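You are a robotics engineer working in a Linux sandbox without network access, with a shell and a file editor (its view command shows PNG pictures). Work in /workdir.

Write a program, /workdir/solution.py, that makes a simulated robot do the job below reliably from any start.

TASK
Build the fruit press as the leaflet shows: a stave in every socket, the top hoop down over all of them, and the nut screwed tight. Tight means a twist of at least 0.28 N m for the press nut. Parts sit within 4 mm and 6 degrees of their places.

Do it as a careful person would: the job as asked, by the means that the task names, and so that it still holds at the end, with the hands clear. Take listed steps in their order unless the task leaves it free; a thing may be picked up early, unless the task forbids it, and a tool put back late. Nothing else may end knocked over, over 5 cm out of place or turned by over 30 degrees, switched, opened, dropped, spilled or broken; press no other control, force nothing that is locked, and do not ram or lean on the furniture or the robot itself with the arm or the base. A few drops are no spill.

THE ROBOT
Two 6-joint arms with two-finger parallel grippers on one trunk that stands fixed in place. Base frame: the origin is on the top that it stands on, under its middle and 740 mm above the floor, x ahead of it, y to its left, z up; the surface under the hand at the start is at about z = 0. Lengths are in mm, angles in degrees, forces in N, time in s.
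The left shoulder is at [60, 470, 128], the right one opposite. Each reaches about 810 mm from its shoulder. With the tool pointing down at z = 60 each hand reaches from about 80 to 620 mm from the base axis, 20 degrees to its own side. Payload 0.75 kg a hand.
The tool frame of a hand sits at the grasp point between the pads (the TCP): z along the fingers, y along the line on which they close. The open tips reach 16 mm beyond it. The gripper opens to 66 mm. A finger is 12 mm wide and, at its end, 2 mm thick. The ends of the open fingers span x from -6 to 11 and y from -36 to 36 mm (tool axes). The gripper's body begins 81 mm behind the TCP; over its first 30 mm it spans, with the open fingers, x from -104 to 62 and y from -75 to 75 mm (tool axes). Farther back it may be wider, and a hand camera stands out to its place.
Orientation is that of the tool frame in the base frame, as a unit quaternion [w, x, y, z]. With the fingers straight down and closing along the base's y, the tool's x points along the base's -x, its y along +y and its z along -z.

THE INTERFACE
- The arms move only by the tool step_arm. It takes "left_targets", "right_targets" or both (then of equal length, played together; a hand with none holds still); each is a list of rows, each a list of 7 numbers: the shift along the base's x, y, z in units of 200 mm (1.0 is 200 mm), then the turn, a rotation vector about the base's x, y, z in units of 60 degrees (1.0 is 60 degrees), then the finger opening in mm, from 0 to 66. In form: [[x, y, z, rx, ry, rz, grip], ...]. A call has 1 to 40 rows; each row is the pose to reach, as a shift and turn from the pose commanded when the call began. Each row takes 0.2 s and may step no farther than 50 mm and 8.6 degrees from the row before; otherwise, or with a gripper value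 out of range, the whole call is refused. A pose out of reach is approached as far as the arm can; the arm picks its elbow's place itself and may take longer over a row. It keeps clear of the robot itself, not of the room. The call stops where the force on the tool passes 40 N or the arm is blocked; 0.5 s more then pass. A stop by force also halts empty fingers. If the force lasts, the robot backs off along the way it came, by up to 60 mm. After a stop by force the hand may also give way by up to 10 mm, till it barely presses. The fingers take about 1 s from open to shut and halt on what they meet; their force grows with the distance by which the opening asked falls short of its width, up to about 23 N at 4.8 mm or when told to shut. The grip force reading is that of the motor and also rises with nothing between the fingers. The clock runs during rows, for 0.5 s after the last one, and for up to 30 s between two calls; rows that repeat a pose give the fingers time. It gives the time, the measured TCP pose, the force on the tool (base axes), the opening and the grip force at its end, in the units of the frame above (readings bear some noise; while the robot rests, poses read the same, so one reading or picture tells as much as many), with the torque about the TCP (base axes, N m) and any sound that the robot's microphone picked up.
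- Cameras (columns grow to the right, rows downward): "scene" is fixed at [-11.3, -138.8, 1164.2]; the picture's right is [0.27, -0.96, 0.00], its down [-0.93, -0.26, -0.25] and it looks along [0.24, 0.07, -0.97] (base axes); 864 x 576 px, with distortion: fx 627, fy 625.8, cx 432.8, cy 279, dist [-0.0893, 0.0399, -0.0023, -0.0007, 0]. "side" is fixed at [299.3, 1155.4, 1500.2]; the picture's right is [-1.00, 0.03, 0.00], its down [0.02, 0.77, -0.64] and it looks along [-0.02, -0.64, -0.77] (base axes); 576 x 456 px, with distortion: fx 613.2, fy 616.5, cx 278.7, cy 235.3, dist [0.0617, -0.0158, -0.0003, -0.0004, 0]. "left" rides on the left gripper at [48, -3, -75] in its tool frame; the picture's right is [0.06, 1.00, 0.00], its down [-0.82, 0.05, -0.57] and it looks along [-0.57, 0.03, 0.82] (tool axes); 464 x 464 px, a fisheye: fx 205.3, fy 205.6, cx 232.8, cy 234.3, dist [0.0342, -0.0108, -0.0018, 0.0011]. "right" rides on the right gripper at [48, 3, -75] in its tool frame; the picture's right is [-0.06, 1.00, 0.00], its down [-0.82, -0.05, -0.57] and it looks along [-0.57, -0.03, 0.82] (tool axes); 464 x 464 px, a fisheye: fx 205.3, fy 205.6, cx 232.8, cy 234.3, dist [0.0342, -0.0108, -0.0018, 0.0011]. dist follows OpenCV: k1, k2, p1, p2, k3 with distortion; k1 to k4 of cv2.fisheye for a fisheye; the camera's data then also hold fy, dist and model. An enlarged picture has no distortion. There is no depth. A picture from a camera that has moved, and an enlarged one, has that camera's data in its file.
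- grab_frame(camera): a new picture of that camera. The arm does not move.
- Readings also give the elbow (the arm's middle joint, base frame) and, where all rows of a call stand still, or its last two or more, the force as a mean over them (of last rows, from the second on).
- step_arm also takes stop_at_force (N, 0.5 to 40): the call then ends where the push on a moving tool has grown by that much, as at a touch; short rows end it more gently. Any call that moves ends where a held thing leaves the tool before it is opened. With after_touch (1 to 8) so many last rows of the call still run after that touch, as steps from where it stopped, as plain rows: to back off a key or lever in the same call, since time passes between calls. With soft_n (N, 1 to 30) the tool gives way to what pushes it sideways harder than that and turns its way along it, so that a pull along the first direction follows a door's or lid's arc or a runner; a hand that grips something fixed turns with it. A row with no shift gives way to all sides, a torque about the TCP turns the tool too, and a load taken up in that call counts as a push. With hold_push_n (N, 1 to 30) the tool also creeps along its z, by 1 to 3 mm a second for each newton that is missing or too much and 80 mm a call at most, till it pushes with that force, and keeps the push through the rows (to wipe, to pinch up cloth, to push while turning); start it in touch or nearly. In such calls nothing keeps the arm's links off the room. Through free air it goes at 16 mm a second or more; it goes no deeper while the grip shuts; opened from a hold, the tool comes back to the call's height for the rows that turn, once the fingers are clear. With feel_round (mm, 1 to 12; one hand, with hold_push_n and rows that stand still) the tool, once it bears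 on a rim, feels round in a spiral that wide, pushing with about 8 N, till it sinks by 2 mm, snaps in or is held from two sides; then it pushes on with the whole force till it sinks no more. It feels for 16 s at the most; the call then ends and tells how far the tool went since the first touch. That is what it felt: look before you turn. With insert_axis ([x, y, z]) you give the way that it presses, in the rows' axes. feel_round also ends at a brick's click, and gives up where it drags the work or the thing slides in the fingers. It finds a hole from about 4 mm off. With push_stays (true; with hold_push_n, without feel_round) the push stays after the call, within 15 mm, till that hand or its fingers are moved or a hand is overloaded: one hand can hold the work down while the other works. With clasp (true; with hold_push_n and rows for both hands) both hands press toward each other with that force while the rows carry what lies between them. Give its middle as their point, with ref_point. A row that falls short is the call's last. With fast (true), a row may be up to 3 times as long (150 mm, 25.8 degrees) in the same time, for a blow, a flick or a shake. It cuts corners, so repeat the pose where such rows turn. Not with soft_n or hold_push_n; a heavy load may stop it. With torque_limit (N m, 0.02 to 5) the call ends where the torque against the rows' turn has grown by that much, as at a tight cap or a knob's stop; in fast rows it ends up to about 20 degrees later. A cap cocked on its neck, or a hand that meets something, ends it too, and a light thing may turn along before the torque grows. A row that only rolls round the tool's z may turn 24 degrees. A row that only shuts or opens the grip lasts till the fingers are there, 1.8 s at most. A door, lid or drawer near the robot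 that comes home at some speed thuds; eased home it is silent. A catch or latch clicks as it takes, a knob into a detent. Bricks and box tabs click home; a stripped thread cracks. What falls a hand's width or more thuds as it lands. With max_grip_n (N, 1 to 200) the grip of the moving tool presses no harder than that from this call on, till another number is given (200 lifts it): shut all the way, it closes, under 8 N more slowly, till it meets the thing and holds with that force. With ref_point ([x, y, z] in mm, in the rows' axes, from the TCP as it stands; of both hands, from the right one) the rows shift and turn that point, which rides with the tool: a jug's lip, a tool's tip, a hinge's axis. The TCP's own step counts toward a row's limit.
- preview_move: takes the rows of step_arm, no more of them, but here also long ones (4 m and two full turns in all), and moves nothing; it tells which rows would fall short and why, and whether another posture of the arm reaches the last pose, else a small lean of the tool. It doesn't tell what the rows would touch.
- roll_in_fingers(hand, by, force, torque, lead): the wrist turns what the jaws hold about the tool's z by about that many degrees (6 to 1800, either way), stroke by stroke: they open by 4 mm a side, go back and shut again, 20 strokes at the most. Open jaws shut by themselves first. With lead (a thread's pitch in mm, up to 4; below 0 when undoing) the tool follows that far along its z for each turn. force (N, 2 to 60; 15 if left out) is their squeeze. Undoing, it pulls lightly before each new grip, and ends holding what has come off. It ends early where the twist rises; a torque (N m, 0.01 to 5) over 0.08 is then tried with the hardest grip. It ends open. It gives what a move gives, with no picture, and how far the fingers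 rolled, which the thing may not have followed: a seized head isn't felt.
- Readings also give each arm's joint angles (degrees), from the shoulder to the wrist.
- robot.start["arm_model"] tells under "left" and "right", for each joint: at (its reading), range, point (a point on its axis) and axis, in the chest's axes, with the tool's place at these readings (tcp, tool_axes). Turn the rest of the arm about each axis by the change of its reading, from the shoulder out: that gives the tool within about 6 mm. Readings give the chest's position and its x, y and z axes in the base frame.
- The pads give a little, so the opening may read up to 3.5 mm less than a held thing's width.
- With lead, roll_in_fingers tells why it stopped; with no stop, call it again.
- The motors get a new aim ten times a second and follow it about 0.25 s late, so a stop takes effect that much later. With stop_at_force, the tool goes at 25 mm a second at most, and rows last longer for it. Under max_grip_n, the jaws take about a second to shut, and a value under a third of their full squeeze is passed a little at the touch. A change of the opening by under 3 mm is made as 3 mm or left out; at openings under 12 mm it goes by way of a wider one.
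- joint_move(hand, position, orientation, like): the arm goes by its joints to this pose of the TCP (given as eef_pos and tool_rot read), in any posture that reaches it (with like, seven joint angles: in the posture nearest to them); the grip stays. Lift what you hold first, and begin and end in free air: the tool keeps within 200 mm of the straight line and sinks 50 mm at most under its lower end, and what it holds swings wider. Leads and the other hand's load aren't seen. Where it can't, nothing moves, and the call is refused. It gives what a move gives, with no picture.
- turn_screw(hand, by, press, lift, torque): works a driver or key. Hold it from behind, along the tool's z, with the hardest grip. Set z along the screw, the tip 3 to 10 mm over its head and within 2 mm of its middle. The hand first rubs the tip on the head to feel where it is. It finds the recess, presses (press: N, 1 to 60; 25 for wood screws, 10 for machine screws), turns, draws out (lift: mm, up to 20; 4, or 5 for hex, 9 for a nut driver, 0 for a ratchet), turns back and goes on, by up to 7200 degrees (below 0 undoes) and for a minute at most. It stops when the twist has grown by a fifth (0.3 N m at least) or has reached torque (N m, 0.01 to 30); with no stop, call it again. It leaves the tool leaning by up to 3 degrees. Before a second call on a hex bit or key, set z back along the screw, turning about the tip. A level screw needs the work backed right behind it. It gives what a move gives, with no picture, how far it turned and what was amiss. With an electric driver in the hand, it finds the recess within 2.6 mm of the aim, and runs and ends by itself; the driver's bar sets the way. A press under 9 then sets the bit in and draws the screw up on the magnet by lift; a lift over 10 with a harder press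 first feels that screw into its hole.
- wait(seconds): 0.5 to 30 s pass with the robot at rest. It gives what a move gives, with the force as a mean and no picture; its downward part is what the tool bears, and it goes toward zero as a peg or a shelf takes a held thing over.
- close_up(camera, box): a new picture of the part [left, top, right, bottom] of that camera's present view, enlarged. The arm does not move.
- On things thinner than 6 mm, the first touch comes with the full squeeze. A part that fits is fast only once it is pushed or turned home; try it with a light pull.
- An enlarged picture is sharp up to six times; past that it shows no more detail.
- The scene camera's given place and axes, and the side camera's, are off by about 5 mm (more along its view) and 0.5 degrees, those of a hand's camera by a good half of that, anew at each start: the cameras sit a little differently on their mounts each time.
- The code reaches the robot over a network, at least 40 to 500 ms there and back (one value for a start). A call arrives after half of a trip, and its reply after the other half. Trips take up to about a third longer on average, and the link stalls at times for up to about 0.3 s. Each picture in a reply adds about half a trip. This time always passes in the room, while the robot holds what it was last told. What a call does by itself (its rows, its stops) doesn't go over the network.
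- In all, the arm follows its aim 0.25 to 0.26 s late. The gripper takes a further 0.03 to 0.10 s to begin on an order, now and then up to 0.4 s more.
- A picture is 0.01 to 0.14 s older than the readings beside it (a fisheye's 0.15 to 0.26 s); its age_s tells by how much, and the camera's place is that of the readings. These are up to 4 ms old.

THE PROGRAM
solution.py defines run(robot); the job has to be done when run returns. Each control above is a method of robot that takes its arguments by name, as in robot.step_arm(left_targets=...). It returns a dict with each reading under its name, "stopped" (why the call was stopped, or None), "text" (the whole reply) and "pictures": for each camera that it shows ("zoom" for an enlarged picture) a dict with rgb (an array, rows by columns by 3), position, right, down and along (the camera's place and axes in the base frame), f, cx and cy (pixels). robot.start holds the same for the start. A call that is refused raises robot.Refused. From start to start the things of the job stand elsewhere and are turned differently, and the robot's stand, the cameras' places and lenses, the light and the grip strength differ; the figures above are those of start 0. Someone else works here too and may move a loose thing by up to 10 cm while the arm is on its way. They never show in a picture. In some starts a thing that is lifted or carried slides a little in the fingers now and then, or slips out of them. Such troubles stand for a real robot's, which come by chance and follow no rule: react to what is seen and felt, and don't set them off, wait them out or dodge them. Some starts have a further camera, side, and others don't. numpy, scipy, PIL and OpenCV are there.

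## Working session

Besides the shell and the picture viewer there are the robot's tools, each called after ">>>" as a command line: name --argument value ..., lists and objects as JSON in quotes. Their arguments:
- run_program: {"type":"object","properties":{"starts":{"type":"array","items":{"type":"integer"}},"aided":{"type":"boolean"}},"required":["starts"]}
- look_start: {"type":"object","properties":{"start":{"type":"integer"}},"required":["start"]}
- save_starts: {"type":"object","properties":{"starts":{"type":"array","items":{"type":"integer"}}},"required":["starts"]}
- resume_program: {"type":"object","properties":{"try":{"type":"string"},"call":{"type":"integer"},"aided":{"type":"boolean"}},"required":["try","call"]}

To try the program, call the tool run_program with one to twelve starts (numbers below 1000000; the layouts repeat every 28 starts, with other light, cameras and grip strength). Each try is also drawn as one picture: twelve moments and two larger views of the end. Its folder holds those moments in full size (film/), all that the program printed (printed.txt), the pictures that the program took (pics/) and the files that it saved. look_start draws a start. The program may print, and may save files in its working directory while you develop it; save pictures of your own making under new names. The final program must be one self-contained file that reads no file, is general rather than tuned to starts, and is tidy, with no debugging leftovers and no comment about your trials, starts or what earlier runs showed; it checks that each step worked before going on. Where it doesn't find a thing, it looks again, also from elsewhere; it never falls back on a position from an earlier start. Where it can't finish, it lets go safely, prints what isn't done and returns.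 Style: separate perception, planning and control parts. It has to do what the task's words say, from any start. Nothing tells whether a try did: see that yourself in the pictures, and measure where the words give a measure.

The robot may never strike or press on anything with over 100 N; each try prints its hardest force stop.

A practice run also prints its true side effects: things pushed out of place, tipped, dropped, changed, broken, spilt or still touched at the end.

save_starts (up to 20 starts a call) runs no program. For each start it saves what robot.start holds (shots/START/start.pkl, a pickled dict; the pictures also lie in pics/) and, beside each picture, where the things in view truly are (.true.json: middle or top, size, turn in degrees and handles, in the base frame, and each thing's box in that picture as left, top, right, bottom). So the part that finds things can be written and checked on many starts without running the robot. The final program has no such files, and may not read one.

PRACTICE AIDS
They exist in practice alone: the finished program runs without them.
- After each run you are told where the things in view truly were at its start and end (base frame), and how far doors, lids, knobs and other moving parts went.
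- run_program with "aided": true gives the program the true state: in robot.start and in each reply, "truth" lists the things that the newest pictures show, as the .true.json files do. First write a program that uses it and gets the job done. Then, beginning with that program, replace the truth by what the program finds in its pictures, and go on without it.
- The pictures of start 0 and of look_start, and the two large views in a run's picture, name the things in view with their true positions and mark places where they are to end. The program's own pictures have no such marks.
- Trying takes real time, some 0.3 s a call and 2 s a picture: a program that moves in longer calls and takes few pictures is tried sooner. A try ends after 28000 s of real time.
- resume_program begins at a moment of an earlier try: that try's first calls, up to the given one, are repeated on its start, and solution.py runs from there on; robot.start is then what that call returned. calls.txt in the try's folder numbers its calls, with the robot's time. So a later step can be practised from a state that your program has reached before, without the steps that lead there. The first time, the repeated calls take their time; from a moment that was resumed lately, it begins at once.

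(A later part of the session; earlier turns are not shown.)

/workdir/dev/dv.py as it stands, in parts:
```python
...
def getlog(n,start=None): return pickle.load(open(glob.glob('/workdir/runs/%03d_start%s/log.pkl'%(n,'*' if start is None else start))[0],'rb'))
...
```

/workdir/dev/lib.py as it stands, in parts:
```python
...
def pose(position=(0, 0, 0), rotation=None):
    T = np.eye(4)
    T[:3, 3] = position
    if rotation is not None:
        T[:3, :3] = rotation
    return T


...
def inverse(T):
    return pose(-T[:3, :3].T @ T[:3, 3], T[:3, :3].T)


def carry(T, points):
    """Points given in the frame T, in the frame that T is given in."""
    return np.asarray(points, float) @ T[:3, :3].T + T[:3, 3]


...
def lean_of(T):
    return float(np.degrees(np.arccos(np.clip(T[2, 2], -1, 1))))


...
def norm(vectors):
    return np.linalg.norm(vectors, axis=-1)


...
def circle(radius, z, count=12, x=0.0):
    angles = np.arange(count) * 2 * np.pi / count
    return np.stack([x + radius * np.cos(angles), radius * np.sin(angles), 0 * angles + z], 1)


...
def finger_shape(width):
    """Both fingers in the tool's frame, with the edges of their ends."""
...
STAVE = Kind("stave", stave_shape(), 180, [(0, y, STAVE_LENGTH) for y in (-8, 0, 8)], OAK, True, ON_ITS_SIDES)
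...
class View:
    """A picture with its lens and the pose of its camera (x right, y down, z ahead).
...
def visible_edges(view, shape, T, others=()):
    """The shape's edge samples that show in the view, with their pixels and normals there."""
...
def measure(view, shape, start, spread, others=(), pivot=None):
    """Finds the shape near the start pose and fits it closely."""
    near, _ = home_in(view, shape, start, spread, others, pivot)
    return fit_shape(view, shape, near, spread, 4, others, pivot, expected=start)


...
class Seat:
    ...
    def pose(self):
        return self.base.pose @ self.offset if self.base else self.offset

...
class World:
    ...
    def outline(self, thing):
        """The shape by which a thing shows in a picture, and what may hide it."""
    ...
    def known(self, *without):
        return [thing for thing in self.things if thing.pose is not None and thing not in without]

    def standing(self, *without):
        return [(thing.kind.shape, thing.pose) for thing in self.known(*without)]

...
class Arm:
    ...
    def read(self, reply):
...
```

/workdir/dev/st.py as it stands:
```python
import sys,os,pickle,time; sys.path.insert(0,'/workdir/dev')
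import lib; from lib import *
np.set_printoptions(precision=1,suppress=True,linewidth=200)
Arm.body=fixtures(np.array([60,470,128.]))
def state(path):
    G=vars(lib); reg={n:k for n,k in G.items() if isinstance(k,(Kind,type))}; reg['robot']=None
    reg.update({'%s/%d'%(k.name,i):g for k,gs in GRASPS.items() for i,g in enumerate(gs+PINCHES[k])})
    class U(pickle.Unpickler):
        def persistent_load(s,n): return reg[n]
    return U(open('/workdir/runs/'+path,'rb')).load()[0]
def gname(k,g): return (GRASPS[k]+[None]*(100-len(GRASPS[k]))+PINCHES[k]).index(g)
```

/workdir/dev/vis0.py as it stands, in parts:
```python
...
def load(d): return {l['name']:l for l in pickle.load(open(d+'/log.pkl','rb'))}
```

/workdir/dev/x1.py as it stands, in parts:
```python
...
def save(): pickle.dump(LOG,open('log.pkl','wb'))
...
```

```bash
cd /workdir; kill 10515; awk '/CHECKPOINT call 2[6-9][0-9]/{p=1} p&&/CHECKPOINT call 4/{exit} p' runs/029_start33/log.txt | grep -v '^  slide\|^  grip\|^  trim' | cut -c1-170 | head -120
```

```text
CHECKPOINT call 270
MOVE stave right grasp 6 cost 4.7 drop 5  from [153.8 145.6   3.2] to [-46.6 -33.9  40. ] (0.8s)
  go r [-159.4  262.7  164.2] lean 29.5 w18.0 c271 t535 +1 
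    #128 other 0.94 n472 [ 0.   0.2 -0.2  0.9 -0.3  0.2]
    #129 STAVE 0.93 n169 [ 0.  -0.   0.  -0.2  0.1  0.3]
    #130 STAVE 0.92 n166 [ 0.1 -0.  -0.   0.6  0.  -0. ]
    #131 STAVE 0.95 n174 [-0.3 -0.4 -0.  -0.1 -0.1  0.2]
  see_load r [-160.5  265.6   34.8] lean 0.7 w9.0 c281 t545 +1 [-0.1 -0.4  0.  -0.6  0.5 -0.3]
  go r [-47.3 -33.6  89.6] lean 0.1 w8.8 c282 t555 +1 
    #132 STAVE 0.83 n151 [-0.   1.2  0.6  0.9 -0.  -2.8]
  see_load r [-48.5 -33.7  86.8] lean 1.3 w8.8 c283 t555 +1 [ 0.4  0.5 -0.6 -0.6  0.2  2.2]
    #133 other 0.79 n416 [ 0.4 -0.1 -0.2  2.2 -0.9  0.6]
  peck=False r [-46.  -29.9  63.3] lean 1.2 w8.8 c292 t567 +7 
    #134 STAVE 0.69 n131 [-2.2 -0.3  0.4  1.4 -0.5  0.6]
    #135 STAVE 0.72 n138 [-1.9  0.1  0.5  1.1  0.1  0.6]
  see_load r [-45.6 -31.8  71.3] lean 0.5 w9.0 c295 t568 +2 [-1.2  1.7 -1.1 -0.5 -0.3  2. ]
  peck=False r [-44.1 -30.5  63.5] lean 1.4 w9.0 c299 t574 +4 
    #136 STAVE 0.63 n136 [-2.1 -0.1 -0.3  0.9 -0.2  0.1]
    #137 STAVE 0.59 n129 [-4.7  4.6 -0.2 -0.1  0.  -0.1]
  see_load r [-43.  -33.8  72.4] lean 0.6 w9.0 c302 t576 +2 [-3.2  2.8 -0.9 -0.6 -0.4  2. ]
  peck=False r [-49.1 -30.4  63.1] lean 0.9 w9.0 c307 t584 +5 
    #138 STAVE 0.76 n144 [-0.7 -2.2 -0.   1.3 -0.1  0.3]
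  see_load r [-45.5 -32.2  70.9] lean 1.5 w9.0 c309 t585 +1 [-5.2  1.3 -0.9 -0.5 -1.   1.5]
  peck=False r [-45.8 -30.3  63.3] lean 1.1 w9.0 c312 t590 +3 
    #139 STAVE 0.74 n157 [-1.2 -0.2  0.4  0.2  1.2 -0.2]
    #140 STAVE 0.73 n156 [ 0.9  1.2  0.9 -0.4  1.9  0.3]
  see_load r [-46.5 -31.7  73.1] lean 0.3 w9.0 c315 t591 +2 [-6.4  1.8 -1.4 -0.5  0.2  1.9]
  go r [-46.9 -34.7  91.2] lean 0.0 w9.0 c316 t598 +1 
    #141 STAVE 0.73 n154 [ 1.1  0.6  0.1  0.   1.4 -0.6]
    #142 STAVE 0.82 n156 [ 0.4 -0.1 -0.3  1.1 -0.2 -0.2]
  see_load r [-45.7 -34.3  91. ] lean 0.4 w9.0 c318 t598 +2 [-6.3  1.4 -1.2 -0.5 -0.2  1.5]
    #143 other 0.80 n402 [ 0.1  0.  -0.1 -0.3  0.   0.1]
  peck=False r [-44.4 -30.   63.2] lean 1.3 w9.0 c327 t610 +7 
    #144 STAVE 0.57 n123 [-2.6  0.3  0.1  1.3 -0.5  0.3]
    #145 STAVE 0.52 n112 [-7.   0.7 -0.9  3.1 -3.7  1.2]
  see_load r [-43.7 -34.6  73.9] lean 1.9 w9.0 c330 t612 +2 [-8.4  3.1 -1.2 -0.7 -1.2  1.3]
  peck=False r [-49.9 -29.2  63. ] lean 1.0 w9.0 c337 t622 +7 
    #146 STAVE 0.78 n167 [-0.9 -2.1  0.1  0.8  1.1  0.3]
  see_load r [-47.3 -30.   73.7] lean 1.2 w9.0 c339 t623 +1 [-10.5   1.9  -1.5  -0.4  -0.4   1. ]
  peck=False r [-44.7 -33.1  63.1] lean 0.8 w9.0 c344 t630 +5 
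    #147 STAVE 0.67 n145 [ 0.1  0.1  0.3  0.2  1.2 -0.3]
    #148 STAVE 0.74 n159 [-1.  -0.8  0.1  0.5  0.9 -0.3]
  see_load r [-44.4 -34.4  72.6] lean 0.8 w9.0 c347 t632 +2 [-11.9   1.8  -1.6  -0.3   0.1   1. ]
  peck=False r [-45.9 -28.3  62.9] lean 0.9 w9.0 c354 t642 +7 
    #149 STAVE 0.68 n146 [-1.  -0.6 -0.   0.6  0.9 -0.3]
    #150 STAVE 0.71 n151 [-0.6 -0.2 -0.   0.4  1.3  0. ]
  see_load r [-46.8 -28.8  71.8] lean 0.6 w9.0 c357 t643 +2 [-12.7   1.9  -1.5  -0.3   1.4   1. ]
  go r [-48.1 -34.7  90.2] lean 0.3 w9.0 c358 t650 +1 
    #151 STAVE 0.71 n151 [-0.2 -0.6  0.1  1.1 -0.2 -0.4]
    #152 STAVE 0.77 n163 [-0.6 -0.9 -0.1  2.  -1.5 -0.2]
  see_load r [-44.6 -37.2  90. ] lean 1.0 w9.0 c360 t650 +2 [-13.7   1.4  -1.6  -0.3  -0.4   0.7]
    #153 other 0.79 n322 [-0.1  0.1  0.  -0.2  0.  -0.5]
  peck=False r [-48.2 -28.3  63.2] lean 1.4 w9.0 c368 t661 +6 
    #154 STAVE 0.77 n166 [-2.4 -1.2  0.2  1.   0.2 -0.3]
  see_load r [-47.8 -33.3  71.9] lean 1.4 w9.0 c370 t663 +1 [-16.6   1.8  -1.7  -0.3  -0.4   0.5]
  peck=False r [-43.9 -29.7  63.1] lean 0.9 w9.0 c374 t669 +4 
    #155 STAVE 0.66 n141 [-1.8 -0.4 -0.1  0.8  0.9 -0.2]
    #156 STAVE 0.57 n109 [-5.6  2.1 -1.8  3.8 -5.6  1.2]
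  see_load r [-44.7 -32.2  71.5] lean 1.3 w9.0 c377 t670 +2 [-18.4   2.4  -1.5  -0.4   0.3   0.6]
  peck=False r [-49.3 -26.9  62.8] lean 1.2 w9.0 c380 t676 +3 
    #157 STAVE 0.61 n113 [-0.8 -2.5 -0.6  1.4 -0.3  0. ]
    #158 STAVE 0.74 n152 [-0.5 -1.3  0.4 -0.7  2.3 -0. ]
  see_load r [-49.7 -25.8  71.3] lean 0.7 w9.0 c383 t678 +2 [-19.7   1.6  -2.1  -0.3   2.9   0.4]
  peck=False r [-49.3 -31.4  61. ] lean 1.4 w9.0 c389 t686 +6 
    #159 STAVE 0.83 n166 [-4.2 -3.1  0.3 -0.4  2.1 -0.5]
  see_load r [-46.  -38.5  70.2] lean 4.1 w8.8 c391 t688 +1 [-25.    1.5  -2.4  -0.3   5.    0.5]
SETBACK the stave does not go in c391 fill/persist/advance/leave/insert
  go r [-59.4 148.9  60.2] lean 0.5 w8.8 c393 t698 +1 
    #160 STAVE 0.96 n191 [-0.7 -0.4  0.2  0.5 -1.5 -0.4]
  see_load r [-58.1 146.3  59.8] lean 1.2 w8.8 c394 t698 +1 [-25.8   0.9  -2.7  -0.4   3.8   0.6]
    #161 EMPTY_RACK 0.93 n245 [ 0.1  0.4  0.3 -3.5  0.2  0.5]
  peck=True r [-66.5 146.6  20.4] lean 0.9 w8.8 c400 t706 +4 
    #162 STAVE 0.82 n161 [ 0.4  0.   0.6 -0.  -0.2  0.3]
  go r [-173.6 -352.5  281.3] lean 4.2 w17.8 c405 t718 +1 
    #163 TOP_HOOP 0.40 n156 [ 0.2 -0.5 -0.  -7.  -0.8 -7.1]
    #164 PLATE 0.94 n399 [ 0.  -0.1  0.  -0.   0.  -3. ]
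    #165 BLOCK 0.89 n224 [ 0.7 -0.6  0.  -0.  -0.  -6.8]
    #166 BLOCK 0.82 n205 [ 0.1 -0.  -0.   0.   0.  -5.1]
    #167 NUT 0.94 n272 [-0.1 -0.2 -0.  -0.  -0.  -2.6]
    #168 WASHER 0.99 n167 [-0.1  0.   0.   0.5  0.1 -3.2]
   #169 candidates top hoop [(341, 713, 0), (260, 692, 0), (54, 663, 0), (297, -606, 0), (90, 667, 0)] 0.9s
    #170 TOP_HOOP 0.25 n19 [ 0.1  0.1 -0.   0.7 -0.4 -0. ]
    #171 TOP_HOOP 0.24 n21 [-0.  -0.1 -0.  -0.3 -0.1 -0.4]
    #172 TOP_HOOP 0.28 n12 [-0.1 -0.1  0.  -2.   0.6  0.2]
    #173 TOP_HOOP 0.38 n147 [ 0.2  0.3  0.   2.7 -4.3  3.2]
    #174 TOP_HOOP 0.10 n3 [-0.1  0.1 -0.   1.3  1.5  8.2]
  go r [ -53.5 -396.9  288.7] lean 0.1 w17.8 c419 t732 +1 
    #175 other 0.70 n176 [-0.4  0.5  0.6 -0.   4.   0.5]
   #176 candidates top hoop [(308, -615, 0)] 0.2s
    #177 TOP_HOOP 0.98 n346 [-0.1 -0.   0.   0.2  1.9  4.1]
  FOUND top hoop [ 308.7 -612.9    0. ] yaw 0 lean 0
```

```bash
cd /workdir/dev; cat > /tmp/t.py <<'E'
from st import *; import dv,re,glob
import lib
def mk(e):
    c=e['camera']; return View(dict(right=c[:3,0],down=c[:3,1],along=c[:3,2],position=c[:3,3],rgb=dv.img(e),f=e['focal'][0],fy=e['focal'][1],cx=e['centre'][0],cy=e['centre'][1],model=e['lens'],dist=e['distortion']))
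tot=[]
for s in (33,50,44,52,55,51,39,46):
    d='029_start%d'%s; L=dv.getlog(29,s); lines=open('/workdir/runs/'+d+'/log.txt').read().split('\n')
    cp=None; done=False
    for i,l in enumerate(lines):
        if l.startswith('CHECKPOINT'): cp=int(l.split()[-1]); done=False; mv=None
        if l.startswith('MOVE'): mv=l
        if l.startswith('  go ') and cp and not done and mv and 'stave' in mv and 'RELAY' not in mv and re.match(r'    #\d+ STAVE',lines[i+1]):
            k=int(lines[i+1].split()[0][1:]); e=L[k]; done=True
            b=state(d+'/state_%d.pkl'%cp); w=b.world
            v=mk(e); v.screens=[(finger_shape(e['width']),T) for T in e['screens']]
            oth=[(t.kind.shape,t.pose) for t in w.known() if t.fitted or t is w.press]
            f0=measure(v,STAVE.shape,e['start'],e['spread'],(),e['pivot']); f1=measure(v,STAVE.shape,e['start'],e['spread'],oth,e['pivot'])
            a=(inverse(e['start'])@f0.pose)[:3,3]; c=(inverse(e['start'])@f1.pose)[:3,3]
            pe=[x for x in lines[i:i+30] if 'peck=' in x][:1]
            print(s,k,mv.split()[4],'%.2f n%d'%(f0.support,f0.count),a,'| %.2f n%d'%(f1.support,f1.count),c,pe[0].split()[0] if pe else '')
            tot.append((norm(a),norm(c)))
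print(np.mean(tot,0),np.max(tot,0))
E
export OMP_NUM_THREADS=1 PYTHONPATH=/workdir/dev:$PYTHONPATH; time python3 /tmp/t.py
```

```text
33 89 4 0.98 n165 [ 0.32  0.37 -0.05] | 0.98 n165 [ 0.32  0.37 -0.05] peck=True
33 96 4 0.96 n161 [-1.08 -0.27  0.23] | 0.96 n161 [-1.08 -0.27  0.23] peck=True
33 103 4 0.95 n156 [-0.08 -0.38 -0.06] | 0.95 n156 [-0.08 -0.38 -0.06] peck=True
33 110 4 0.92 n156 [ 1.1  -6.24 -2.3 ] | 0.92 n156 [ 1.1  -6.24 -2.3 ] peck=True
33 117 4 0.79 n132 [-0.05 -2.51 -1.29] | 0.87 n120 [ 0.03 -1.85 -1.1 ] peck=True
33 124 6 0.92 n170 [ 0.2   0.28 -0.59] | 0.92 n170 [ 0.2   0.28 -0.59] peck=True
33 132 6 0.83 n151 [ 1.04 -0.65 -2.72] | 0.98 n132 [ 1.04 -0.68 -2.72] peck=False
33 182 4 0.73 n124 [-0.4  -2.77  0.73] | 0.95 n127 [-0.76  0.72  0.45] peck=True
33 190 7 0.87 n162 [-0.13  0.1  -0.44] | 0.87 n162 [-0.13  0.1  -0.44] peck=True
33 198 6 0.92 n172 [-0.59 -0.11 -0.37] | 0.92 n172 [-0.59 -0.11 -0.37] peck=True
33 206 6 0.81 n150 [-1.11  0.21  0.32] | 0.97 n130 [-1.08  0.93  0.48] peck=True
50 76 9 0.92 n152 [-0.13  0.11  0.48] | 0.92 n152 [-0.13  0.11  0.48] peck=True
50 83 7 0.94 n180 [-0.12  0.42 -0.57] | 0.94 n180 [-0.12  0.42 -0.57] peck=False
50 92 4 0.92 n153 [ 0.29 -4.64 -0.99] | 0.92 n153 [ 0.29 -4.64 -0.99] peck=False
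50 100 4 0.89 n151 [ 0.25 -0.06 -0.13] | 0.89 n151 [ 0.25 -0.06 -0.13] peck=True
50 107 4 0.72 n123 [ 0.57 -1.32 -0.15] | 0.90 n123 [0.19 0.67 0.48] peck=True
50 115 4 0.89 n152 [ 0.02 -0.21 -0.04] | 0.89 n152 [ 0.02 -0.21 -0.04] peck=True
50 122 3 0.95 n160 [-0.12 -0.35  0.01] | 0.95 n160 [-0.12 -0.35  0.01] peck=True
50 130 3 0.81 n140 [-1.12 -3.79 -6.88] | 0.76 n112 [-1.63  2.36 -4.89] peck=True
50 137 4 0.91 n155 [ 1.94 -4.96 -1.3 ] | 0.91 n155 [ 1.94 -4.96 -1.3 ] peck=True
50 144 4 0.79 n133 [ 0.39 -0.67  0.45] | 0.87 n111 [ 0.39 -1.51  0.21] peck=False
44 76 3 0.95 n159 [ 0.14 -0.11  0.12] | 0.95 n159 [ 0.14 -0.11  0.12] peck=True
44 83 3 0.93 n156 [-0.57  0.93  0.3 ] | 0.93 n156 [-0.57  0.93  0.3 ] peck=True
44 90 3 0.93 n156 [-0.05  0.59  0.19] | 0.93 n156 [-0.05  0.59  0.19] peck=True
44 97 3 0.93 n157 [ 0.56 -0.1  -0.52] | 0.93 n157 [ 0.56 -0.1  -0.52] peck=True
44 104 4 0.85 n139 [ 0.6  -1.84 -0.8 ] | 0.99 n130 [ 0.38 -0.27 -0.34] peck=True
44 111 3 0.86 n145 [-0.18 -0.06  0.05] | 0.86 n145 [-0.18 -0.06  0.05] peck=False
44 120 3 0.95 n160 [-0.57 -1.88 -0.36] | 0.96 n155 [-0.57 -1.87 -0.36] peck=True
44 127 3 0.98 n167 [ 0.17 -0.04 -0.05] | 0.98 n167 [ 0.17 -0.04 -0.05] peck=True
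44 134 3 0.98 n164 [ 0.65  0.66 -0.02] | 0.98 n148 [ 0.64  0.69 -0.01] peck=True
44 141 3 0.96 n161 [ 0.05 -1.99 -0.56] | 0.99 n141 [ 0.08 -1.48 -0.45] peck=True
52 76 3 0.65 n130 [0.77 6.49 1.84] | 0.65 n130 [0.77 6.49 1.84] peck=True
52 84 3 0.97 n188 [ 1.23 -4.94  0.26] | 0.97 n188 [ 1.23 -4.94  0.26] peck=True
52 91 3 0.90 n178 [1.6  2.74 0.87] | 0.90 n178 [1.6  2.74 0.87] peck=False
52 100 3 0.91 n176 [ 0.64 -0.12 -0.47] | 0.91 n176 [ 0.64 -0.12 -0.47] peck=True
52 107 3 0.89 n173 [ 0.83 -0.75  0.07] | 0.88 n154 [ 0.77 -0.1   0.24] peck=False
52 117 3 0.96 n187 [ 1.11 -0.02 -0.01] | 0.96 n187 [ 1.11 -0.02 -0.01] peck=True
52 124 3 0.71 n138 [-0.49 -2.53 -0.41] | 0.91 n157 [ 1.25 -2.12 -0.32] peck=True
52 132 3 0.94 n184 [ 0.34 -2.   -0.07] | 0.94 n184 [ 0.34 -2.   -0.07] peck=True
52 139 3 0.91 n177 [ 1.38 -4.03 -0.91] | 0.91 n167 [ 1.38 -4.01 -0.9 ] peck=True
52 146 4 0.71 n142 [0.6  2.06 1.4 ] | 0.95 n159 [ 0.56 -3.88 -0.7 ] peck=False
55 76 9 0.98 n157 [-0.58  0.35 -0.11] | 0.98 n157 [-0.58  0.35 -0.11] peck=True
55 83 9 0.98 n157 [-0.56 -0.16 -0.02] | 0.98 n157 [-0.56 -0.16 -0.02] peck=True
55 90 4 0.99 n164 [-0.51  0.81  0.01] | 0.99 n164 [-0.51  0.81  0.01] peck=True
55 97 4 0.98 n162 [ 0.14  0.28 -0.14] | 0.98 n162 [ 0.14  0.28 -0.14] peck=True
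55 104 4 0.86 n140 [ 0.31 -0.56 -0.25] | 1.00 n135 [0.11 0.99 0.14] peck=True
55 111 4 0.96 n159 [ 1.22 -2.77 -0.99] | 0.96 n159 [ 1.22 -2.77 -0.99] peck=True
55 118 3 0.95 n159 [0.21 0.21 0.28] | 0.95 n159 [0.21 0.21 0.28] peck=True
55 125 3 0.96 n162 [-0.63  0.23  0.18] | 0.97 n153 [-0.63  0.22  0.18] peck=True
55 132 4 0.99 n162 [-0.09  0.56  0.16] | 0.99 n162 [-0.09  0.56  0.16] peck=True
55 139 4 0.87 n146 [-0.29  0.54  0.06] | 0.99 n139 [-0.24  0.8   0.12] peck=True
51 76 5 0.88 n172 [ 0.17 -0.4  -0.46] | 0.88 n172 [ 0.17 -0.4  -0.46] peck=True
51 83 5 0.77 n131 [ 0.28  0.27 -0.03] | 0.94 n118 [0.28 0.44 0.01] peck=False
51 92 5 0.85 n142 [1.05 0.72 0.13] | 0.85 n142 [1.05 0.72 0.13] peck=True
51 99 5 0.86 n143 [ 0.9  -2.32 -0.94] | 0.86 n143 [ 0.9  -2.32 -0.94] peck=True
51 108 5 0.67 n113 [1.08 1.78 0.35] | 0.86 n102 [1.02 1.98 0.43] peck=True
51 117 7 0.83 n153 [ 0.27  0.73 -0.14] | 0.83 n153 [ 0.27  0.73 -0.14] peck=True
51 125 6 0.99 n187 [ 0.46 -0.34  0.05] | 0.99 n187 [ 0.46 -0.34  0.05] peck=True
51 132 4 0.95 n165 [ 0.23 -0.   -0.08] | 0.95 n165 [ 0.23 -0.   -0.08] peck=True
51 139 4 0.83 n145 [ 1.08 -1.4  -0.64] | 0.97 n145 [ 0.97 -3.18 -1.18] peck=False
51 147 5 0.77 n133 [ 0.48 -0.04 -0.08] | 0.89 n128 [ 0.47  0.08 -0.05] peck=True
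39 80 10 0.75 n142 [-12.08   0.85   0.35] | 0.95 n133 [-12.07   0.81   0.34] peck=True
39 87 7 0.94 n200 [-0.66  0.52 -1.03] | 0.94 n200 [-0.66  0.52 -1.03] peck=True
39 94 5 0.91 n178 [-0.95  0.06 -0.58] | 0.91 n178 [-0.95  0.06 -0.58] peck=True
39 101 4 0.90 n177 [ 0.43  0.72 -0.38] | 0.90 n177 [ 0.43  0.72 -0.38] peck=True
39 108 4 0.91 n175 [-0.05 -0.   -0.17] | 0.91 n175 [-0.05 -0.   -0.17] peck=True
39 115 6 0.94 n201 [ 0.12  0.15 -0.25] | 0.94 n201 [ 0.12  0.15 -0.25] peck=True
39 123 4 0.89 n176 [-0.66  0.64 -0.3 ] | 0.89 n176 [-0.66  0.64 -0.3 ] peck=True
39 131 3 0.93 n178 [ 0.1  -0.65 -1.95] | 0.93 n178 [ 0.1  -0.65 -1.95] peck=True
39 139 3 0.92 n179 [-1.06  0.33 -0.98] | 0.92 n178 [-1.06  0.33 -0.98] peck=True
39 147 4 0.89 n171 [-0.32  0.16 -0.65] | 0.96 n163 [-0.33  0.37 -0.58] peck=True
46 77 9 0.93 n154 [ 0.05  0.19 -0.16] | 0.93 n154 [ 0.05  0.19 -0.16] peck=True
46 84 9 0.97 n156 [-0.1   4.3  -3.71] | 0.97 n156 [-0.1   4.3  -3.71] peck=True
46 91 4 0.97 n162 [-0.64  0.37 -3.64] | 0.97 n162 [-0.64  0.37 -3.64] peck=True
46 98 3 0.98 n163 [ 0.42 -0.08 -0.06] | 0.98 n163 [ 0.42 -0.08 -0.06] peck=True
46 105 4 0.87 n145 [-0.08  0.43  0.06] | 0.94 n138 [-0.06  0.58  0.1 ] peck=True
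46 112 4 0.89 n148 [ 0.02 -0.14 -0.48] | 0.89 n148 [ 0.02 -0.14 -0.48] peck=True
46 120 3 0.95 n159 [-0.11 -0.33 -0.24] | 0.95 n159 [-0.11 -0.33 -0.24] peck=True
46 128 3 0.88 n148 [-0.6  -0.21 -0.41] | 0.89 n141 [-0.63 -0.2  -0.41] peck=True
46 136 4 0.87 n146 [ 1.03  0.87 -3.89] | 0.87 n146 [ 1.03  0.87 -3.89] peck=True
46 144 3 0.85 n144 [-0.55  0.24 -0.27] | 0.97 n141 [-0.5   1.04 -0.07] peck=True
[1.74 1.71] [12.12 12.1 ]
real	0m22.513s
user	0m21.780s
sys	0m0.615s
```

```bash
cd /workdir/dev; cat > /tmp/t.py <<'E'
from st import *; import dv,re,glob
def mk(e):
    c=e['camera']; return View(dict(right=c[:3,0],down=c[:3,1],along=c[:3,2],position=c[:3,3],rgb=dv.img(e),f=e['focal'][0],fy=e['focal'][1],cx=e['centre'][0],cy=e['centre'][1],model=e['lens'],dist=e['distortion']))
L=dv.getlog(29,33); b=state('029_start33/state_270.pkl'); w=b.world
ims=[]
for k in (133,134):
    e=L[k]; v=mk(e); v.screens=[(finger_shape(9),T) for T in e['screens']]
    sc=2; im=cv2.resize(v.image.astype(np.uint8),None,fx=sc,fy=sc,interpolation=cv2.INTER_CUBIC); raw=im.copy()
    P=e['pose'] if k==133 else w.press.pose
    shape,oth=w.outline(w.press)
    for p in visible_edges(v,shape,P,oth)[1]: cv2.circle(im,tuple(int(round(c*16)) for c in (p+.5)*sc-.5),16,(0,255,0),-1,cv2.LINE_AA,4)
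    if k!=133:
        for p in visible_edges(v,STAVE.shape,e['pose'],w.standing())[1]: cv2.circle(im,tuple(int(round(c*16)) for c in (p+.5)*sc-.5),16,(0,255,255),-1,cv2.LINE_AA,4)
    ims.append(im)
print([(t.kind.name,carry(inverse(w.press.pose),t.pose[:3,3]),lean_of(t.pose)) for t in w.known() if t.fitted],w.press.pose)
from PIL import Image
Image.fromarray(np.hstack(ims)).save('/workdir/v/a.png')
E
export OMP_NUM_THREADS=1 PYTHONPATH=/workdir/dev:$PYTHONPATH; time python3 /tmp/t.py;  awk '/CHECKPOINT call 270/{p=1} p&&/CHECKPOINT call 4/{exit} p' ../runs/029_start33/log.txt | cut -c1-170 | head -48
```

```text
[('lower hoop', array([ 0.56,  1.59, 61.61]), 0.15781015846781965), ('strainer disc', array([-0.42, -0.36, 43.62]), 0.3372952943343453), ('stave', array([16.38, 56.97, 42.27]), 0.598222668982666), ('stave', array([44.6 , 36.33, 40.75]), 1.7085020466068395), ('stave', array([58.27, -1.84, 42.34]), 0.2888953594847009), ('stave', array([ 16.76, -55.53,  41.89]), 0.46414373846900503), ('stave', array([ 46.11, -34.27,  42.57]), 0.29569274627762476), ('stave', array([-19.41, -54.4 ,  41.21]), 0.41326039007870086)] [[   1.      0.      0.    315.25]
 [  -0.      1.      0.   -119.52]
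 [   0.      0.      1.      0.  ]
 [   0.      0.      0.      1.  ]]
CHECKPOINT call 270
MOVE stave right grasp 6 cost 4.7 drop 5  from [153.8 145.6   3.2] to [-46.6 -33.9  40. ] (0.8s)
  go r [-159.4  262.7  164.2] lean 29.5 w18.0 c271 t535 +1 
  grip r [-159.   263.5  167.5] lean 29.7 w25.9 c272 t536 +1 
    #128 other 0.94 n472 [ 0.   0.2 -0.2  0.9 -0.3  0.2]
    #129 STAVE 0.93 n169 [ 0.  -0.   0.  -0.2  0.1  0.3]
  slide r [-160.9  263.9  138.3] lean 29.6 w25.9 c275 t538 +1 [-0.1  0.1  0.  -0.1 -0.4 -2.1]
  slide r [-161.2  263.8  117.3] lean 29.5 w25.9 c276 t540 +1 [ 0.   0.1  0.1  0.2 -0.2 -1.1]
    #130 STAVE 0.92 n166 [ 0.1 -0.  -0.   0.6  0.  -0. ]
  trim r [-161.4  263.   114.3] lean 29.4 w25.9 c278 t542 +1 [ 0.3  0.   0.   0.9  0.4 -0.1]
  grip r [-161.8  263.1  114.1] lean 29.4 w9.0 c279 t543 +1 
  slide r [-161.   266.3   34.6] lean 0.4 w9.0 c280 t545 +1 [ 0.1  0.1  0.1 -0.5 -0.9  1.2]
    #131 STAVE 0.95 n174 [-0.3 -0.4 -0.  -0.1 -0.1  0.2]
  see_load r [-160.5  265.6   34.8] lean 0.7 w9.0 c281 t545 +1 [-0.1 -0.4  0.  -0.6  0.5 -0.3]
  go r [-47.3 -33.6  89.6] lean 0.1 w8.8 c282 t555 +1 
    #132 STAVE 0.83 n151 [-0.   1.2  0.6  0.9 -0.  -2.8]
  see_load r [-48.5 -33.7  86.8] lean 1.3 w8.8 c283 t555 +1 [ 0.4  0.5 -0.6 -0.6  0.2  2.2]
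    #133 other 0.79 n416 [ 0.4 -0.1 -0.2  2.2 -0.9  0.6]
  slide r [-49.8 -34.   84. ] lean 0.4 w8.8 c285 t558 +1 [ 0.  -0.4 -0.3  2.5  0.1  1. ]
  slide r [-46.3 -33.7  67.9] lean 0.9 w8.8 c286 t560 +1 [ 0.2 -0.  -0.   0.5  0.4 -0.5]
  trim r [-46.  -32.5  66.7] lean 1.0 w8.8 c291 t565 +5 [-0.   0.  -0.1  0.4 -0.6  0.7]
  peck=False r [-46.  -29.9  63.3] lean 1.2 w8.8 c292 t567 +7 
  slide r [-46.6 -28.5  70.8] lean 1.4 w9.0 c293 t568 +1 [-0.2  0.3 -0.4  1.1 -0.9  2.5]
    #134 STAVE 0.69 n131 [-2.2 -0.3  0.4  1.4 -0.5  0.6]
    #135 STAVE 0.72 n138 [-1.9  0.1  0.5  1.1  0.1  0.6]
  see_load r [-45.6 -31.8  71.3] lean 0.5 w9.0 c295 t568 +2 [-1.2  1.7 -1.1 -0.5 -0.3  2. ]
  slide r [-45.2 -33.3  66.3] lean 1.1 w9.0 c296 t570 +1 [-0.   0.  -0.   1.6  0.3  1.2]
  trim r [-43.9 -33.1  67. ] lean 1.5 w9.0 c298 t573 +2 [-0.5  0.2 -0.1  0.2 -0.   0.5]
  peck=False r [-44.1 -30.5  63.5] lean 1.4 w9.0 c299 t574 +4 
  slide r [-44.1 -29.9  72.3] lean 1.7 w9.0 c300 t576 +1 [-0.3  0.4  0.1  0.7 -0.1  1.3]
    #136 STAVE 0.63 n136 [-2.1 -0.1 -0.3  0.9 -0.2  0.1]
    #137 STAVE 0.59 n129 [-4.7  4.6 -0.2 -0.1  0.  -0.1]
  see_load r [-43.  -33.8  72.4] lean 0.6 w9.0 c302 t576 +2 [-3.2  2.8 -0.9 -0.6 -0.4  2. ]
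  slide r [-45.6 -31.5  66.9] lean 1.0 w9.0 c303 t578 +1 [ 0.1  0.   0.2 -1.   0.   0.6]
  trim r [-46.7 -31.1  67.7] lean 1.2 w9.0 c306 t582 +3 [-0.2  0.  -0.   0.  -0.3 -0.2]
  peck=False r [-49.1 -30.4  63.1] lean 0.9 w9.0 c307 t584 +5 
  slide r [-50.8 -31.   70.6] lean 0.8 w9.0 c308 t585 +1 [ 0.2 -0.1 -0.1  1.5  0.1  2.5]
    #138 STAVE 0.76 n144 [-0.7 -2.2 -0.   1.3 -0.1  0.3]
  see_load r [-45.5 -32.2  70.9] lean 1.5 w9.0 c309 t585 +1 [-5.2  1.3 -0.9 -0.5 -1.   1.5]
  slide r [-48.1 -35.8  66.7] lean 0.9 w9.0 c310 t587 +1 [ 0.1 -0.   0.   1.3  0.7  0.8]
  trim r [-46.4 -34.9  66.6] lean 1.2 w8.8 c311 t588 +1 [ 0.   0.2  0.2 -0.3  0.1  0.9]
  peck=False r [-45.8 -30.3  63.3] lean 1.1 w9.0 c312 t590 +3 
  slide r [-47.1 -30.8  73.2] lean 1.0 w9.0 c313 t591 +1 [ 0.2 -0.2 -0.1  0.9  0.1  0.1]
    #139 STAVE 0.74 n157 [-1.2 -0.2  0.4  0.2  1.2 -0.2]
    #140 STAVE 0.73 n156 [ 0.9  1.2  0.9 -0.4  1.9  0.3]
  see_load r [-46.5 -31.7  73.1] lean 0.3 w9.0 c315 t591 +2 [-6.4  1.8 -1.4 -0.5  0.2  1.9]
  go r [-46.9 -34.7  91.2] lean 0.0 w9.0 c316 t598 +1 
    #141 STAVE 0.73 n154 [ 1.1  0.6  0.1  0.   1.4 -0.6]
real	0m2.339s
user	0m2.061s
sys	0m0.234s
```

View /workdir/v/a.png

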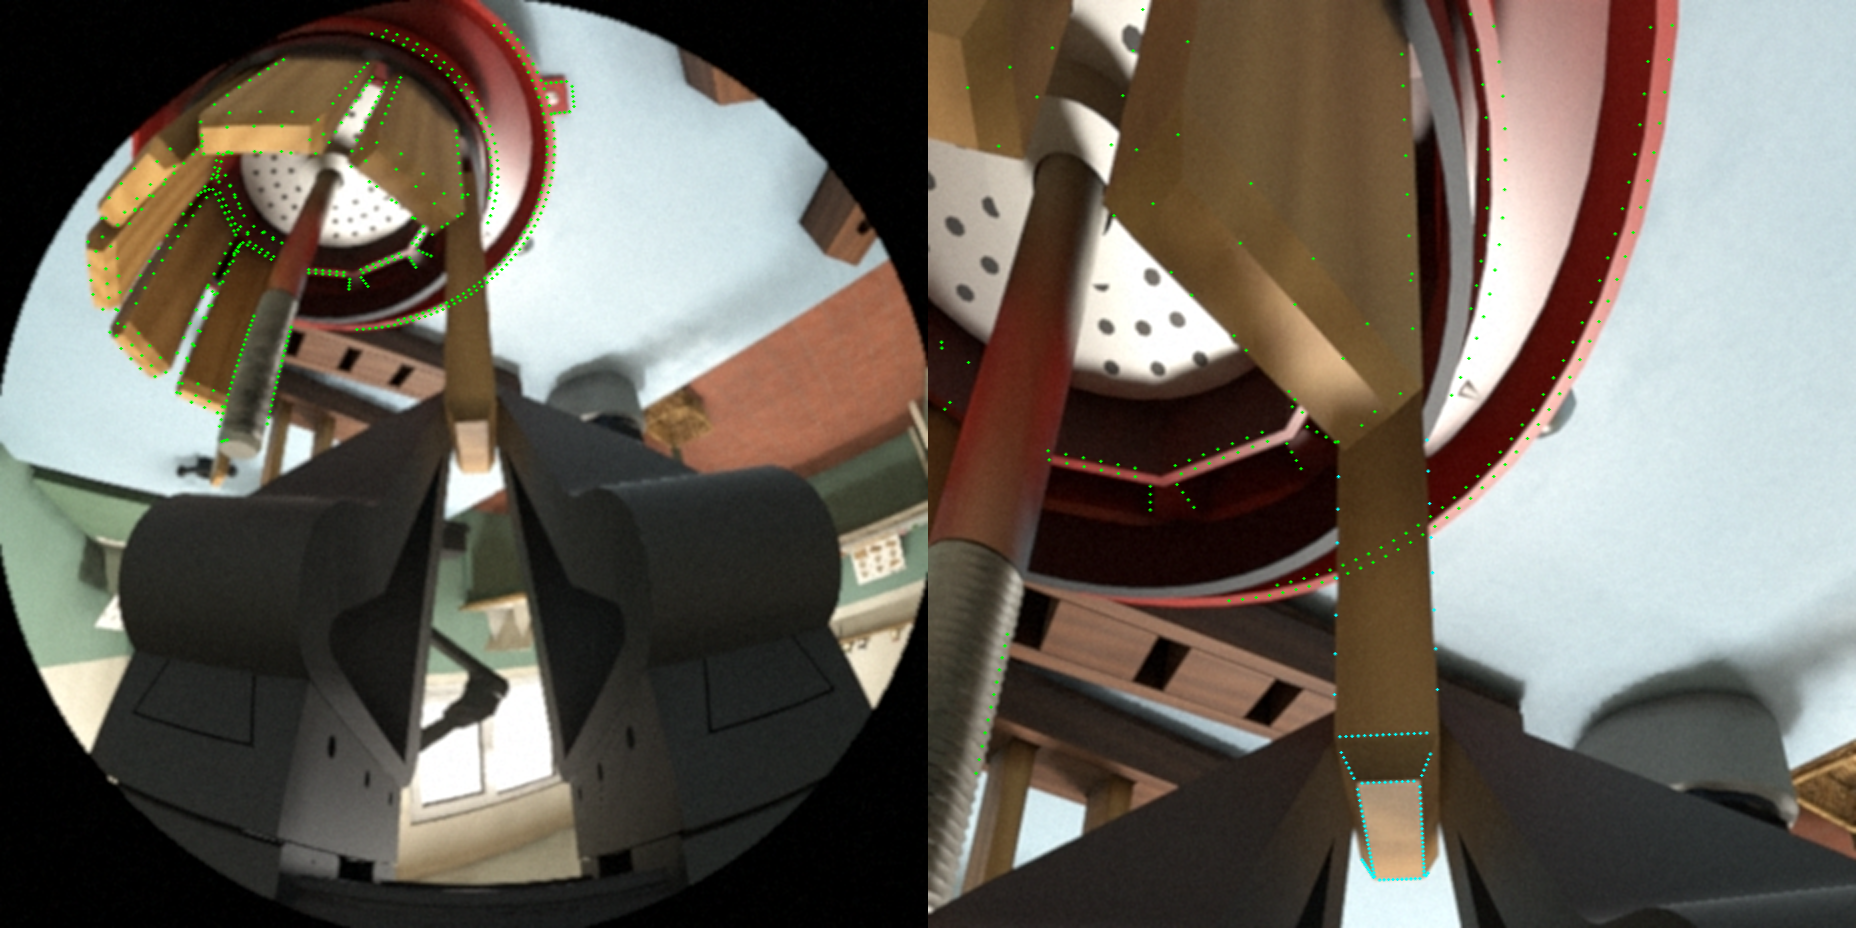

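```bash
cd /workdir/dev; grep -n -B6 -A8 '    ! ' ../runs/029_start44/log.txt | grep -v torque | cut -c1-260 | head -70; cat > /tmp/t.py <<'E'
from st import *
M=pickle.load(open('/workdir/runs/029_start44/moves.pkl','rb'))
for m in M:
    if m[3][2]<48 or m[6][2]<48: print(m[0],m[1],m[3],m[6],'t%.0f'%m[-1])
E
export OMP_NUM_THREADS=1 PYTHONPATH=/workdir/dev:$PYTHONPATH; python3 /tmp/t.py | tail -30
```

```text
430-    #145 TOP_HOOP 1.00 n238 [-0.  -0.  -0.   0.6  0.3 -0.3]
431-  trim l [-197.1 -342.2   21. ] lean 39.2 w45.9 c359 t760 +1 [-0.1 -0.1  0.1  0.4  0.1 -0.7]
432-  grip l [-197.2 -342.5   21.5] lean 39.4 w20.8 c360 t761 +1 
433-  slide l [-252.2 -359.9   25.8] lean 1.2 w20.5 c361 t764 +1 [-0.9  0.5  0.5 -0.6 -1.1  5.9]
434-    #146 TOP_HOOP 0.99 n191 [-0.3  0.9 -0.  -0.2  2.9  0.1]
435-  see_load l [-252.6 -357.1   26.9] lean 1.2 w20.5 c362 t764 +1 [ 0.2 -0.8  0.  -0.6 -2.2  0.9]
436:    ! step_arm stopped in row 15 (left hand): the force on the tool passed its limit at 40 N (the readings are from after the stop); the commanded pose is now the measured one | left joints allow a turn about the tool's z of: [190.0, -150.0] stops so far: 
437-SETBACK the left arm was stopped: stopped in row 15 (left hand): the force on the tool passed its limit at 40 N (the readings are from after the stop); the commanded pose is now the measured one c363 travel/go/follow/follow/follow
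438:    ! step_arm stopped in row 8 (left hand): the force on the tool passed its limit at 40 N (the readings are from after the stop); the commanded pose is now the measured one | left joints allow a turn about the tool's z of: [190.0, -160.0] stops so far: 2
439-  slide l [-235.2 -348.1  201.2] lean 2.5 w20.5 c364 t774 +1 [-1.4  0.1  0.1  2.8  2.1 20.3]
440-  grip l [-235.4 -348.1  200.9] lean 2.5 w20.5 c365 t775 +1 
441-  go l [214.  344.7  13.5] lean 1.4 w20.5 c367 t786 +2 
442-  slide l [221.5 347.6   5.7] lean 0.5 w20.5 c368 t788 +1 [ 0.4  0.3 -0.2 -1.5 -0.8 -8.9]
443-  grip l [270.3 379.   28.8] lean 40.7 w28.4 c369 t789 +1 
444-  slide l [272.5 380.7  62.1] lean 41.1 w28.4 c370 t791 +1 [ 0.1  0.5 -0.3 -2.5 -1.7 -9.4]
445-    #147 TOP_HOOP 1.00 n322 [0.8 0.4 0.  2.3 1.  0.4]
446-  go l [-173.4  344.   283. ] lean 5.0 w28.4 c372 t798 +1 
--
668-  stroke=False l [  0.4  -0.2 214.8] lean 0.4 w43.2 c614 t1420 +5 twist 0.07
669-    #209 NUT 0.92 n198 [ 0.7  0.2 -2.4 -0.2  0.  -0.6]
670-  see_nut l [  0.9   0.4 215.2] lean 0.3 w43.2 c615 t1420 +1 [ 310.7  132.   167.8 -111.1]
671-  stroke=False l [  1.2   0.1 214. ] lean 0.6 w43.2 c620 t1444 +5 twist 0.07
672-    #210 NUT 0.88 n188 [ 0.7  0.2 -1.2  0.1  0.1 -0.8]
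673-  see_nut l [  1.8   0.8 214.4] lean 0.5 w43.2 c621 t1444 +1 [ 310.8  132.1  167.  -110.1]
675-  stroke=True l [  0.4  -0.9 212.7] lean 0.4 w40.9 c631 t1472 +10 twist 0.76
676-    #211 NUT 0.90 n188 [ 0.6  0.3 -1.2 -0.2  0.  -1.1]
677-  see_nut l [  0.9  -0.1 213.2] lean 0.4 w40.9 c632 t1472 +1 [ 310.6  132.1  166.  -112.4]
678-  go l [-165.9  346.6  284.2] lean 6.1 w40.9 c634 t1483 +2 
679-END calls 634 clock 1483 cpu 207
right 25 [ -0.1 -55.3 120.4   0.1 110.1  -0.3] [68.1 34.7 37.3 -0.3 86.   0.6] t84
right 13 [68.2 34.1 38.3 -0.4 85.4  0.7] [ 59.9  39.8  28.1  12.7  91.4 -79.9] t90
right 16 [ 59.7  38.9  29.9  12.8  90.5 -80.1] [68.9  6.8 84.4 -2.2 51.7 14.1] t98
right 13 [69.   6.5 84.9 -2.3 51.5 14.3] [ 77.4  36.1  36.8 -15.4  86.   89.4] t105
right 28 [ 77.4  36.1  36.8 -15.6  86.   89.6] [  0.7 -54.5 119.6  -0.3 110.1   0.6] t120
left 6 [-87.4  42.9  35.8   8.   58.1 -17. ] [-85.6  41.4  37.4   6.6  59.  -14.7] t774
left 37 [-85.6  41.5  37.4   6.6  59.1 -14.7] [ 18.3  33.9  87.3 -48.2  58.5  99.7] t785
left 29 [-52.9  11.2  85.3  -2.3  82.2  32.7] [-66.3  49.7  40.6  11.6  61.6 -31.7] t1028
left 3 [-66.3  49.6  41.3  11.6  61.1 -32. ] [-66.1  50.   47.2  11.8  56.  -33. ] t1032
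left 3 [-66.1  50.   47.2  11.8  56.  -33. ] [-66.   50.8  49.1  12.1  53.4 -34. ] t1034
left 6 [-66.   50.8  49.3  12.2  53.1 -34. ] [-66.   49.6  46.   11.8  57.7 -33. ] t1038
left 15 [-66.   49.5  46.   11.8  57.8 -33.1] [-68.2  10.2  75.5  25.4  83.  -73.1] t1044
```

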